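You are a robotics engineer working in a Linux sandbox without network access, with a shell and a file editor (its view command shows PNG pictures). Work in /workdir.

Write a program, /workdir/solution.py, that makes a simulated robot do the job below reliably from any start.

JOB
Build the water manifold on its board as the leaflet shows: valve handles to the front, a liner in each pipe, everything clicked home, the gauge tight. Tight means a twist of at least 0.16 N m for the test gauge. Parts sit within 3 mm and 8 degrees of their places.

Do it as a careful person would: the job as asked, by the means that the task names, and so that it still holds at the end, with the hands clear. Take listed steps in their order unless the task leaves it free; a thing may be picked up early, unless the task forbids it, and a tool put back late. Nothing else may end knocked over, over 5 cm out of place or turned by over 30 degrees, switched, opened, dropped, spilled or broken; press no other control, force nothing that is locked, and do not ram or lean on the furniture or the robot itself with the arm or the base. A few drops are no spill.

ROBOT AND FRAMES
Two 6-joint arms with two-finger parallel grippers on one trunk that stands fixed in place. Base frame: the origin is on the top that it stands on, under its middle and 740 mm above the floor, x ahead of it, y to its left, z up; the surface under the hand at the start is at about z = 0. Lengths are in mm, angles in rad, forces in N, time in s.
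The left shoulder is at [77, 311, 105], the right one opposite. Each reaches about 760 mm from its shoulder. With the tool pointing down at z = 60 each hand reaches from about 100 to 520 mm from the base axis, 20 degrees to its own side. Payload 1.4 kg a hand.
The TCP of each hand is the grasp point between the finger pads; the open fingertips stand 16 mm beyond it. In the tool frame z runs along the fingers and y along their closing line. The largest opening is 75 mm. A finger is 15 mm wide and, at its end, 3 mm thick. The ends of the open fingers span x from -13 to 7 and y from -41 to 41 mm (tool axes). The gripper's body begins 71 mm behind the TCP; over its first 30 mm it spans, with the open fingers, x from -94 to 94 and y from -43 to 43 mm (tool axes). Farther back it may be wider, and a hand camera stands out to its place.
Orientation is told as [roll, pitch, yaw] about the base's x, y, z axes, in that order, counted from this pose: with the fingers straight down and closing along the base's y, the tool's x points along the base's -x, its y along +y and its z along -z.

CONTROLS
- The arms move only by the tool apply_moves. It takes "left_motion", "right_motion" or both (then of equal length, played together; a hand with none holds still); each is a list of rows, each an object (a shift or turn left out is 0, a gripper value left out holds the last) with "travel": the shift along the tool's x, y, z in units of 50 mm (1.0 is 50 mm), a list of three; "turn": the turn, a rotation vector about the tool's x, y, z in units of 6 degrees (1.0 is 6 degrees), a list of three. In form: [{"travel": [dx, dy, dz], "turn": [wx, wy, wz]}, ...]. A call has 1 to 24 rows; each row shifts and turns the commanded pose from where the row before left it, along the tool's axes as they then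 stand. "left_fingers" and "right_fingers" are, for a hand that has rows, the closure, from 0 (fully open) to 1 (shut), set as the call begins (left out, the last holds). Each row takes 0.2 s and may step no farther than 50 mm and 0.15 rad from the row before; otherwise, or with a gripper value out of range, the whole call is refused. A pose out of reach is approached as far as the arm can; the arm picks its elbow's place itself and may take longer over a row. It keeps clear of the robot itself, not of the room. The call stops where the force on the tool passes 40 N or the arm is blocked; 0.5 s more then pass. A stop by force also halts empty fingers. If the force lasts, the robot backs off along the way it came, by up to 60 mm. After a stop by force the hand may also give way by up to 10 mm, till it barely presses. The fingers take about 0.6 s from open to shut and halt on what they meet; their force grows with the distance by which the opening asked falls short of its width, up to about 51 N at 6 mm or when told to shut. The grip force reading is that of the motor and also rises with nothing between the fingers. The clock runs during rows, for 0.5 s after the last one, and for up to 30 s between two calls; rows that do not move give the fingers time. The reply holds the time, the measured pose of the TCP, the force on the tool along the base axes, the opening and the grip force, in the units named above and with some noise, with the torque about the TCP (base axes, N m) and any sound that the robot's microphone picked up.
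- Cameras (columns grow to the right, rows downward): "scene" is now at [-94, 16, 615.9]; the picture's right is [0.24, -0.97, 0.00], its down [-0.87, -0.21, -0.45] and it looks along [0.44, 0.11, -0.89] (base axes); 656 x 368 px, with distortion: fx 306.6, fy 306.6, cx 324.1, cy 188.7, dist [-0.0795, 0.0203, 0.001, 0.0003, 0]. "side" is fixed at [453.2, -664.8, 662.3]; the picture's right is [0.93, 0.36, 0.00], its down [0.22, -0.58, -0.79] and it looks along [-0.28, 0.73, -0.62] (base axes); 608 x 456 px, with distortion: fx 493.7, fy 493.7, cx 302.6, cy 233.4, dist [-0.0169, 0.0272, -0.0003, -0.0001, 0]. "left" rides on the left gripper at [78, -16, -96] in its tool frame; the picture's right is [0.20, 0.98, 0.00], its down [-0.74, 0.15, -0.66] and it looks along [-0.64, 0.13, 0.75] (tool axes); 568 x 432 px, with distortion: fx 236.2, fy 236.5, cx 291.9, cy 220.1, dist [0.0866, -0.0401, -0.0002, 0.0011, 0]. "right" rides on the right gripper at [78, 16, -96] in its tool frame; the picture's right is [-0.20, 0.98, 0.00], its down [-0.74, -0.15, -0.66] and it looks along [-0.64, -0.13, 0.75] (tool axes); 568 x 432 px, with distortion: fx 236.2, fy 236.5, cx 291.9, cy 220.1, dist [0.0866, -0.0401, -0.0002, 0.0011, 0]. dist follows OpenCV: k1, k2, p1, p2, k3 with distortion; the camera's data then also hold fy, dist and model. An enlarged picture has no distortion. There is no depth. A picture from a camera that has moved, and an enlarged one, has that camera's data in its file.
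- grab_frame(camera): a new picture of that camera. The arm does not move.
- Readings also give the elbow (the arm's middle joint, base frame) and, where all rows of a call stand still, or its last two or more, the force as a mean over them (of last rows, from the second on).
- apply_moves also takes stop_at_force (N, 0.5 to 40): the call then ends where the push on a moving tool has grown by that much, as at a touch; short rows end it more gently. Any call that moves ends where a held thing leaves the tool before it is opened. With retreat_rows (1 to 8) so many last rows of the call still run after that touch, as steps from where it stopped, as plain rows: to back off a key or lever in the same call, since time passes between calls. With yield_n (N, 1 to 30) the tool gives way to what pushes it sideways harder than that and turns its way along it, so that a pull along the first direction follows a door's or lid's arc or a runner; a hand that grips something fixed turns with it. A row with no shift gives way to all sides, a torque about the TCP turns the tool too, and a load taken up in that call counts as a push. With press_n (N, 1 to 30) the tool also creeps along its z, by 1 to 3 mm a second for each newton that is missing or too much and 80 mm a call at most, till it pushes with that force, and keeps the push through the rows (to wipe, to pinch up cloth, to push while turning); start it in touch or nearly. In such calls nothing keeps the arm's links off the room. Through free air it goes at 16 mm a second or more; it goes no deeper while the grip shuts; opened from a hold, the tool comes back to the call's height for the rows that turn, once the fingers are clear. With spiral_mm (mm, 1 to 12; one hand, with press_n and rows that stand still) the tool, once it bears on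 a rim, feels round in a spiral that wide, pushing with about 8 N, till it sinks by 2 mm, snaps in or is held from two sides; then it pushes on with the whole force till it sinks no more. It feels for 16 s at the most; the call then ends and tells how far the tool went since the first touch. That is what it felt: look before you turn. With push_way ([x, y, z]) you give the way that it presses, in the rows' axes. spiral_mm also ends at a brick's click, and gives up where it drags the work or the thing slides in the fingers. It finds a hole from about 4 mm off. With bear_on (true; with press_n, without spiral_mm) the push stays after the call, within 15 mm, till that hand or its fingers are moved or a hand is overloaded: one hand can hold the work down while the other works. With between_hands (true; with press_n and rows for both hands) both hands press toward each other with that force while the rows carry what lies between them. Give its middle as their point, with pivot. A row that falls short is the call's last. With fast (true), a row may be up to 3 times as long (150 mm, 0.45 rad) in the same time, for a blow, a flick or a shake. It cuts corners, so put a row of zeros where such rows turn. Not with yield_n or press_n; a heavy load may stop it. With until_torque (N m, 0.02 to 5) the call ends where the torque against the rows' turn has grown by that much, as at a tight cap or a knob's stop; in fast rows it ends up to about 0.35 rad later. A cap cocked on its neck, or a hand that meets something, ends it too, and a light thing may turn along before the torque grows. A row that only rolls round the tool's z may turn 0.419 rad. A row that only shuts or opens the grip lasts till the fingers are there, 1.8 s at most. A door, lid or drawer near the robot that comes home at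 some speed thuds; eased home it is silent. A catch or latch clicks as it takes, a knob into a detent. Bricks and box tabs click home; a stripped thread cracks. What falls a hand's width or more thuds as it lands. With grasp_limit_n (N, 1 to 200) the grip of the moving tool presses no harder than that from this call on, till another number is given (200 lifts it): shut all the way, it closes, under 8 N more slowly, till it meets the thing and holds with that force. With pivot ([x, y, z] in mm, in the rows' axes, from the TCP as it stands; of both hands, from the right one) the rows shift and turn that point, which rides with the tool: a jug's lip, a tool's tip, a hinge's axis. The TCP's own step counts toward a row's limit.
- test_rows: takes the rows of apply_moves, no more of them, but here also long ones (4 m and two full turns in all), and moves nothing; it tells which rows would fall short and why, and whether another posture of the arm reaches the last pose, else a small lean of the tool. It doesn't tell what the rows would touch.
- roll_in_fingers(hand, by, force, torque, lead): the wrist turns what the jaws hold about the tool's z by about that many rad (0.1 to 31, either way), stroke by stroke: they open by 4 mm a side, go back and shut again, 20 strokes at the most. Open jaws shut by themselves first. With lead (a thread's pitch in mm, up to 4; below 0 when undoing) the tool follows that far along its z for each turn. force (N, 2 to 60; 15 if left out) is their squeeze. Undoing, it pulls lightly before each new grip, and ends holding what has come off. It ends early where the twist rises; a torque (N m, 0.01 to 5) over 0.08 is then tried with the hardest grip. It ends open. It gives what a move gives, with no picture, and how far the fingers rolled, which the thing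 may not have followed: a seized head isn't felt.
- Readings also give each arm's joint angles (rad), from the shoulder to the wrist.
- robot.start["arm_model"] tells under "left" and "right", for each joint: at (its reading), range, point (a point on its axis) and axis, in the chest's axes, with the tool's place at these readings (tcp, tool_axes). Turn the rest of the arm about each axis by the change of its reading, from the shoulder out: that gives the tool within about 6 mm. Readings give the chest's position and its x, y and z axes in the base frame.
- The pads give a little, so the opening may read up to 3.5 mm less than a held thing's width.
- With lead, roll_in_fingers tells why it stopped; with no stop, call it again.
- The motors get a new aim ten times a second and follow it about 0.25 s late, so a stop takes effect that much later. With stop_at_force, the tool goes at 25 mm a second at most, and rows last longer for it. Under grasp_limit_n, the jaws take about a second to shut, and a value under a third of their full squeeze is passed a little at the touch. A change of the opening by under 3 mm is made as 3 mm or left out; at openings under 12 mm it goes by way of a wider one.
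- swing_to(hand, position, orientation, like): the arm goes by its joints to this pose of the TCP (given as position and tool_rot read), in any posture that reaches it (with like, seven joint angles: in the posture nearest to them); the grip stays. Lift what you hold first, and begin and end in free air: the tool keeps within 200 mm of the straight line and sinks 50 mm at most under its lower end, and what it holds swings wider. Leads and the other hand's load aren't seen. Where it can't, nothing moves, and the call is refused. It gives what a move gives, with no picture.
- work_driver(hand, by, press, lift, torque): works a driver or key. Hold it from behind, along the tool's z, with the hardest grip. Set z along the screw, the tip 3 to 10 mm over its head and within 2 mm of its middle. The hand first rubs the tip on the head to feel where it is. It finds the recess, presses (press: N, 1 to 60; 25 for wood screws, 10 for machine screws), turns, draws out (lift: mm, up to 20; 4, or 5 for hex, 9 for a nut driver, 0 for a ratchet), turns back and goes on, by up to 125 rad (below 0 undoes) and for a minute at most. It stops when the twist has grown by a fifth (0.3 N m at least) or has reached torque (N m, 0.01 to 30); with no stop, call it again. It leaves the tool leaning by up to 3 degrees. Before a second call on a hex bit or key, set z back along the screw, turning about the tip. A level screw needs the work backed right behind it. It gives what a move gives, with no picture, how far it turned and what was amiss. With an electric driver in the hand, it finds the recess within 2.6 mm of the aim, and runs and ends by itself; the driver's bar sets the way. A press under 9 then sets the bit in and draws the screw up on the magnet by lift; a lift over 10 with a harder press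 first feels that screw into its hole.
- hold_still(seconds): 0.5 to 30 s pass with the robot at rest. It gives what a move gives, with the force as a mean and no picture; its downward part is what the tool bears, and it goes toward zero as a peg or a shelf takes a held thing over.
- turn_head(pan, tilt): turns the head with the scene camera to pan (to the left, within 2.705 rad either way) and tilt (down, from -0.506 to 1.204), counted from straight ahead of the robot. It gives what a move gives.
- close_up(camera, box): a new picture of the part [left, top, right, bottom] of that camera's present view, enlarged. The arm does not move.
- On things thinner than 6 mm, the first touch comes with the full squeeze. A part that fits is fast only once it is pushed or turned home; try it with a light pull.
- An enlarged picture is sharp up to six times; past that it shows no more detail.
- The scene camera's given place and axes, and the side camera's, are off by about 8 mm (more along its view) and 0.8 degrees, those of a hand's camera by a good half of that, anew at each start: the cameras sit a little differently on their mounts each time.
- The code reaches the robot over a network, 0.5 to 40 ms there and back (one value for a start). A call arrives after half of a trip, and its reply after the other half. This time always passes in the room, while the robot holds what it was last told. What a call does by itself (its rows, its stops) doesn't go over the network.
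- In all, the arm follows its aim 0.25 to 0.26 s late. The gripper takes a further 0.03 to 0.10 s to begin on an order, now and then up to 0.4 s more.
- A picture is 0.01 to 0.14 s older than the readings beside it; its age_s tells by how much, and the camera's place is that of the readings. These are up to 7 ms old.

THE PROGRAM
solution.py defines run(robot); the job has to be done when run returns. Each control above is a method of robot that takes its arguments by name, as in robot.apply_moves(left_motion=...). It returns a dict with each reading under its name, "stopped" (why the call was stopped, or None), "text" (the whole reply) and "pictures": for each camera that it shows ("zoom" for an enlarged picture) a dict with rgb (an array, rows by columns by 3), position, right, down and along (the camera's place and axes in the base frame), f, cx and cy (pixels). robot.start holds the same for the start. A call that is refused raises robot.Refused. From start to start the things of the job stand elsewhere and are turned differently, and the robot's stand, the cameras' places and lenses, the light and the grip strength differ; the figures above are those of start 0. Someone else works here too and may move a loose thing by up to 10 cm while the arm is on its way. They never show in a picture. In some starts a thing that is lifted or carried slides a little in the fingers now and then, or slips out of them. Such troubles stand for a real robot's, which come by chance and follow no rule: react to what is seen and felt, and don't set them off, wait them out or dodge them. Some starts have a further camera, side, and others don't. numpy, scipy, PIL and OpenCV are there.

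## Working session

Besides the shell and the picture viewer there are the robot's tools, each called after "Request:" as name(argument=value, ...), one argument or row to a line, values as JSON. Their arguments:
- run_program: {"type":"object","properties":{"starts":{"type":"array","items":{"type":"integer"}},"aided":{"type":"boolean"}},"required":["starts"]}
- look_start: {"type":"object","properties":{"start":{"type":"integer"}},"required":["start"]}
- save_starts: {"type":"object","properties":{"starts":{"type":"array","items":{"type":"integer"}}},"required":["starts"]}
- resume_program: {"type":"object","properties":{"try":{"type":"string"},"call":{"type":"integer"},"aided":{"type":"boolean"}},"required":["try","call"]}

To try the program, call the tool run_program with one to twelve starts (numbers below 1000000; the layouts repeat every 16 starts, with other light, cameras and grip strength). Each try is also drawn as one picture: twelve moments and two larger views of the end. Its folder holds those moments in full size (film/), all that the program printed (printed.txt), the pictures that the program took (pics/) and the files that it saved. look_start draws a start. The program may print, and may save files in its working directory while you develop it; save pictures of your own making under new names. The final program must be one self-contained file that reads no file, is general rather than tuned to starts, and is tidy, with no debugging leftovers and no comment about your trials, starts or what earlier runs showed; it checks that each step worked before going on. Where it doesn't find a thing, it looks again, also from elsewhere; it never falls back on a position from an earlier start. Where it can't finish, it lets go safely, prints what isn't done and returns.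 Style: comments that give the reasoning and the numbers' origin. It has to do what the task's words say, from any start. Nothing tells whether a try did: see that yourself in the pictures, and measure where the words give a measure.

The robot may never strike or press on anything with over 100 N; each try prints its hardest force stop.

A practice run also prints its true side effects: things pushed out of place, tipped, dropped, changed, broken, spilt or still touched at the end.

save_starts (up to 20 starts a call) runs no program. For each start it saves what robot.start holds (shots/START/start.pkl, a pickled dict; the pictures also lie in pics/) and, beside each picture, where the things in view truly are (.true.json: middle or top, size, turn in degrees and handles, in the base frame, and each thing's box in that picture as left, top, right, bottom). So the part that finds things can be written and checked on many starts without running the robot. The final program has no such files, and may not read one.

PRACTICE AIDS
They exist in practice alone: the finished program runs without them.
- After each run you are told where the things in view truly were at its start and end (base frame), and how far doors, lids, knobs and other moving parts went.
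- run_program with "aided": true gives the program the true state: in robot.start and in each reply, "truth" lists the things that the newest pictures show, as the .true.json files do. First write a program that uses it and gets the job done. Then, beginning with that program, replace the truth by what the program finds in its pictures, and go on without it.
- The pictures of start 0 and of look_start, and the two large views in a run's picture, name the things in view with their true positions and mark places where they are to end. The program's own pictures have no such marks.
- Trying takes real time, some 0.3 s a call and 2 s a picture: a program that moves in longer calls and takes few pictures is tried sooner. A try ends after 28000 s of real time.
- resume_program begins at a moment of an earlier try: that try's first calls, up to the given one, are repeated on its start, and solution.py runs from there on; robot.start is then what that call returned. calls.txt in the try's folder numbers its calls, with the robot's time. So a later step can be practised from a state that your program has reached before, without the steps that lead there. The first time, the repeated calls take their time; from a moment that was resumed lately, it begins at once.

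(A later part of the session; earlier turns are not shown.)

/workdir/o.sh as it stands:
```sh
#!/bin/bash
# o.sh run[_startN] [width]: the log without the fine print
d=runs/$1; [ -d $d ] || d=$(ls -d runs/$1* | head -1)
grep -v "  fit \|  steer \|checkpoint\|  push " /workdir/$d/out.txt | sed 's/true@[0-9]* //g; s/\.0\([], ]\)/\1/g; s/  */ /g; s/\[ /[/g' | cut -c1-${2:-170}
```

Request:
run_program(
  starts=[32,35],
  aided=true,
)

```text
start 32: the program ran to its end; ended at 6128 s after 2812 calls; force stops 4, the hardest at 42 N; side effects: none; picture: runs/042_start32/film.png
truly, at the start (base frame, mm): brass manifold bar middle [364.0, 159.0, 26.0], turned -93.0 degrees; pipe liner middle [285.0, -127.0, 18.0], turned -90.0 degrees; pipe liner middle [285.0, -169.0, 18.0], turned -90.0 degrees; pipe liner middle [285.0, -211.0, 18.0], turned -90.0 degrees; pipe liner middle [285.0, -253.0, 18.0], turned -90.0 degrees; saddle clamp middle [401.0, 497.0, 9.0], turned -92.0 degrees; saddle clamp middle [385.0, 432.0, 9.0], turned -81.0 degrees; test gauge middle [390.0, 565.0, 31.0], turned -90.0 degrees; red ball valve middle [264.0, 380.0, 33.0], turned -116.0 degrees; blue ball valve middle [109.0, 454.0, 33.0], turned -70.0 degrees; white ball valve middle [277.0, 471.0, 33.0], turned -81.0 degrees; orange ball valve middle [161.0, 371.0, 33.0], turned -114.0 degrees; red pipe length middle [360.0, -169.0, 48.0], turned -90.0 degrees; blue pipe length middle [360.0, -253.0, 48.0], turned -90.0 degrees; white pipe length middle [360.0, -127.0, 48.0], turned -90.0 degrees; orange pipe length middle [360.0, -211.0, 48.0], turned -90.0 degrees
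truly, at the end (base frame, mm): brass manifold bar middle [255.0, 145.0, 56.0], turned -90.0 degrees; pipe liner middle [285.0, -126.0, 18.0], turned -108.0 degrees; pipe liner middle [252.0, 136.0, 183.0], turned -29.0 degrees; pipe liner middle [256.0, 85.0, 182.0], turned -149.0 degrees; pipe liner middle [256.0, 28.0, 182.0], turned -28.0 degrees; saddle clamp middle [255.0, -18.0, 65.0], turned -90.0 degrees; saddle clamp middle [255.0, 308.0, 65.0], turned -90.0 degrees; test gauge middle [255.0, 257.0, 81.0], turned 179.0 degrees; red ball valve middle [282.0, 422.0, 12.0], turned 154.0 degrees; blue ball valve middle [249.0, 140.0, 95.0], turned -90.0 degrees; white ball valve middle [249.0, 84.0, 94.0], turned -90.0 degrees; orange ball valve middle [249.0, 28.0, 94.0], turned -89.0 degrees; red pipe length middle [360.0, -169.0, 48.0], turned -89.0 degrees; blue pipe length middle [253.0, 137.0, 149.0], turned -29.0 degrees; white pipe length middle [255.0, 84.0, 148.0], turned -89.0 degrees; orange pipe length middle [255.0, 28.0, 148.0], turned -148.0 degrees

start 35: the program ran to its end; ended at 5089 s after 2589 calls; force stops 0; side effects: none; picture: runs/042_start35/film.png
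truly, at the start (base frame, mm): brass manifold bar middle [385.0, 190.0, 26.0], turned -99.0 degrees; pipe liner middle [285.0, -127.0, 18.0], turned -90.0 degrees; pipe liner middle [285.0, -169.0, 18.0], turned -90.0 degrees; pipe liner middle [285.0, -211.0, 18.0], turned -90.0 degrees; pipe liner middle [285.0, -253.0, 18.0], turned -90.0 degrees; saddle clamp middle [406.0, 471.0, 9.0], turned -104.0 degrees; saddle clamp middle [425.0, 405.0, 9.0], turned -65.0 degrees; test gauge middle [390.0, 565.0, 31.0], turned -90.0 degrees; red ball valve middle [175.0, 423.0, 33.0], turned -70.0 degrees; blue ball valve middle [241.0, 544.0, 33.0], turned -58.0 degrees; white ball valve middle [267.0, 380.0, 33.0], turned -74.0 degrees; orange ball valve middle [286.0, 439.0, 33.0], turned -98.0 degrees; red pipe length middle [360.0, -169.0, 48.0], turned -90.0 degrees; blue pipe length middle [360.0, -253.0, 48.0], turned -90.0 degrees; white pipe length middle [360.0, -127.0, 48.0], turned -90.0 degrees; orange pipe length middle [360.0, -211.0, 48.0], turned -90.0 degrees
truly, at the end (base frame, mm): brass manifold bar middle [255.0, 145.0, 56.0], turned -90.0 degrees; pipe liner middle [254.0, 198.0, 182.0], turned -60.0 degrees; pipe liner middle [256.0, 141.0, 182.0], turned -74.0 degrees; pipe liner middle [250.0, -158.0, 7.0], turned 175.0 degrees; pipe liner middle [255.0, 29.0, 182.0], turned 16.0 degrees; saddle clamp middle [298.0, 372.0, 14.0], turned 171.0 degrees; saddle clamp middle [255.0, -18.0, 65.0], turned -90.0 degrees; test gauge middle [120.0, 81.0, 23.0], turned -86.0 degrees; red ball valve middle [249.0, 198.0, 94.0], turned -90.0 degrees; blue ball valve middle [249.0, 141.0, 94.0], turned -90.0 degrees; white ball valve middle [249.0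, 85.0, 94.0], turned -89.0 degrees; orange ball valve middle [249.0, 29.0, 94.0], turned -89.0 degrees; red pipe length middle [254.0, 198.0, 149.0], turned -31.0 degrees; blue pipe length middle [255.0, 141.0, 148.0], turned -44.0 degrees; white pipe length middle [255.0, 85.0, 148.0], turned -60.0 degrees; orange pipe length middle [255.0, 29.0, 148.0], turned -44.0 degrees
```

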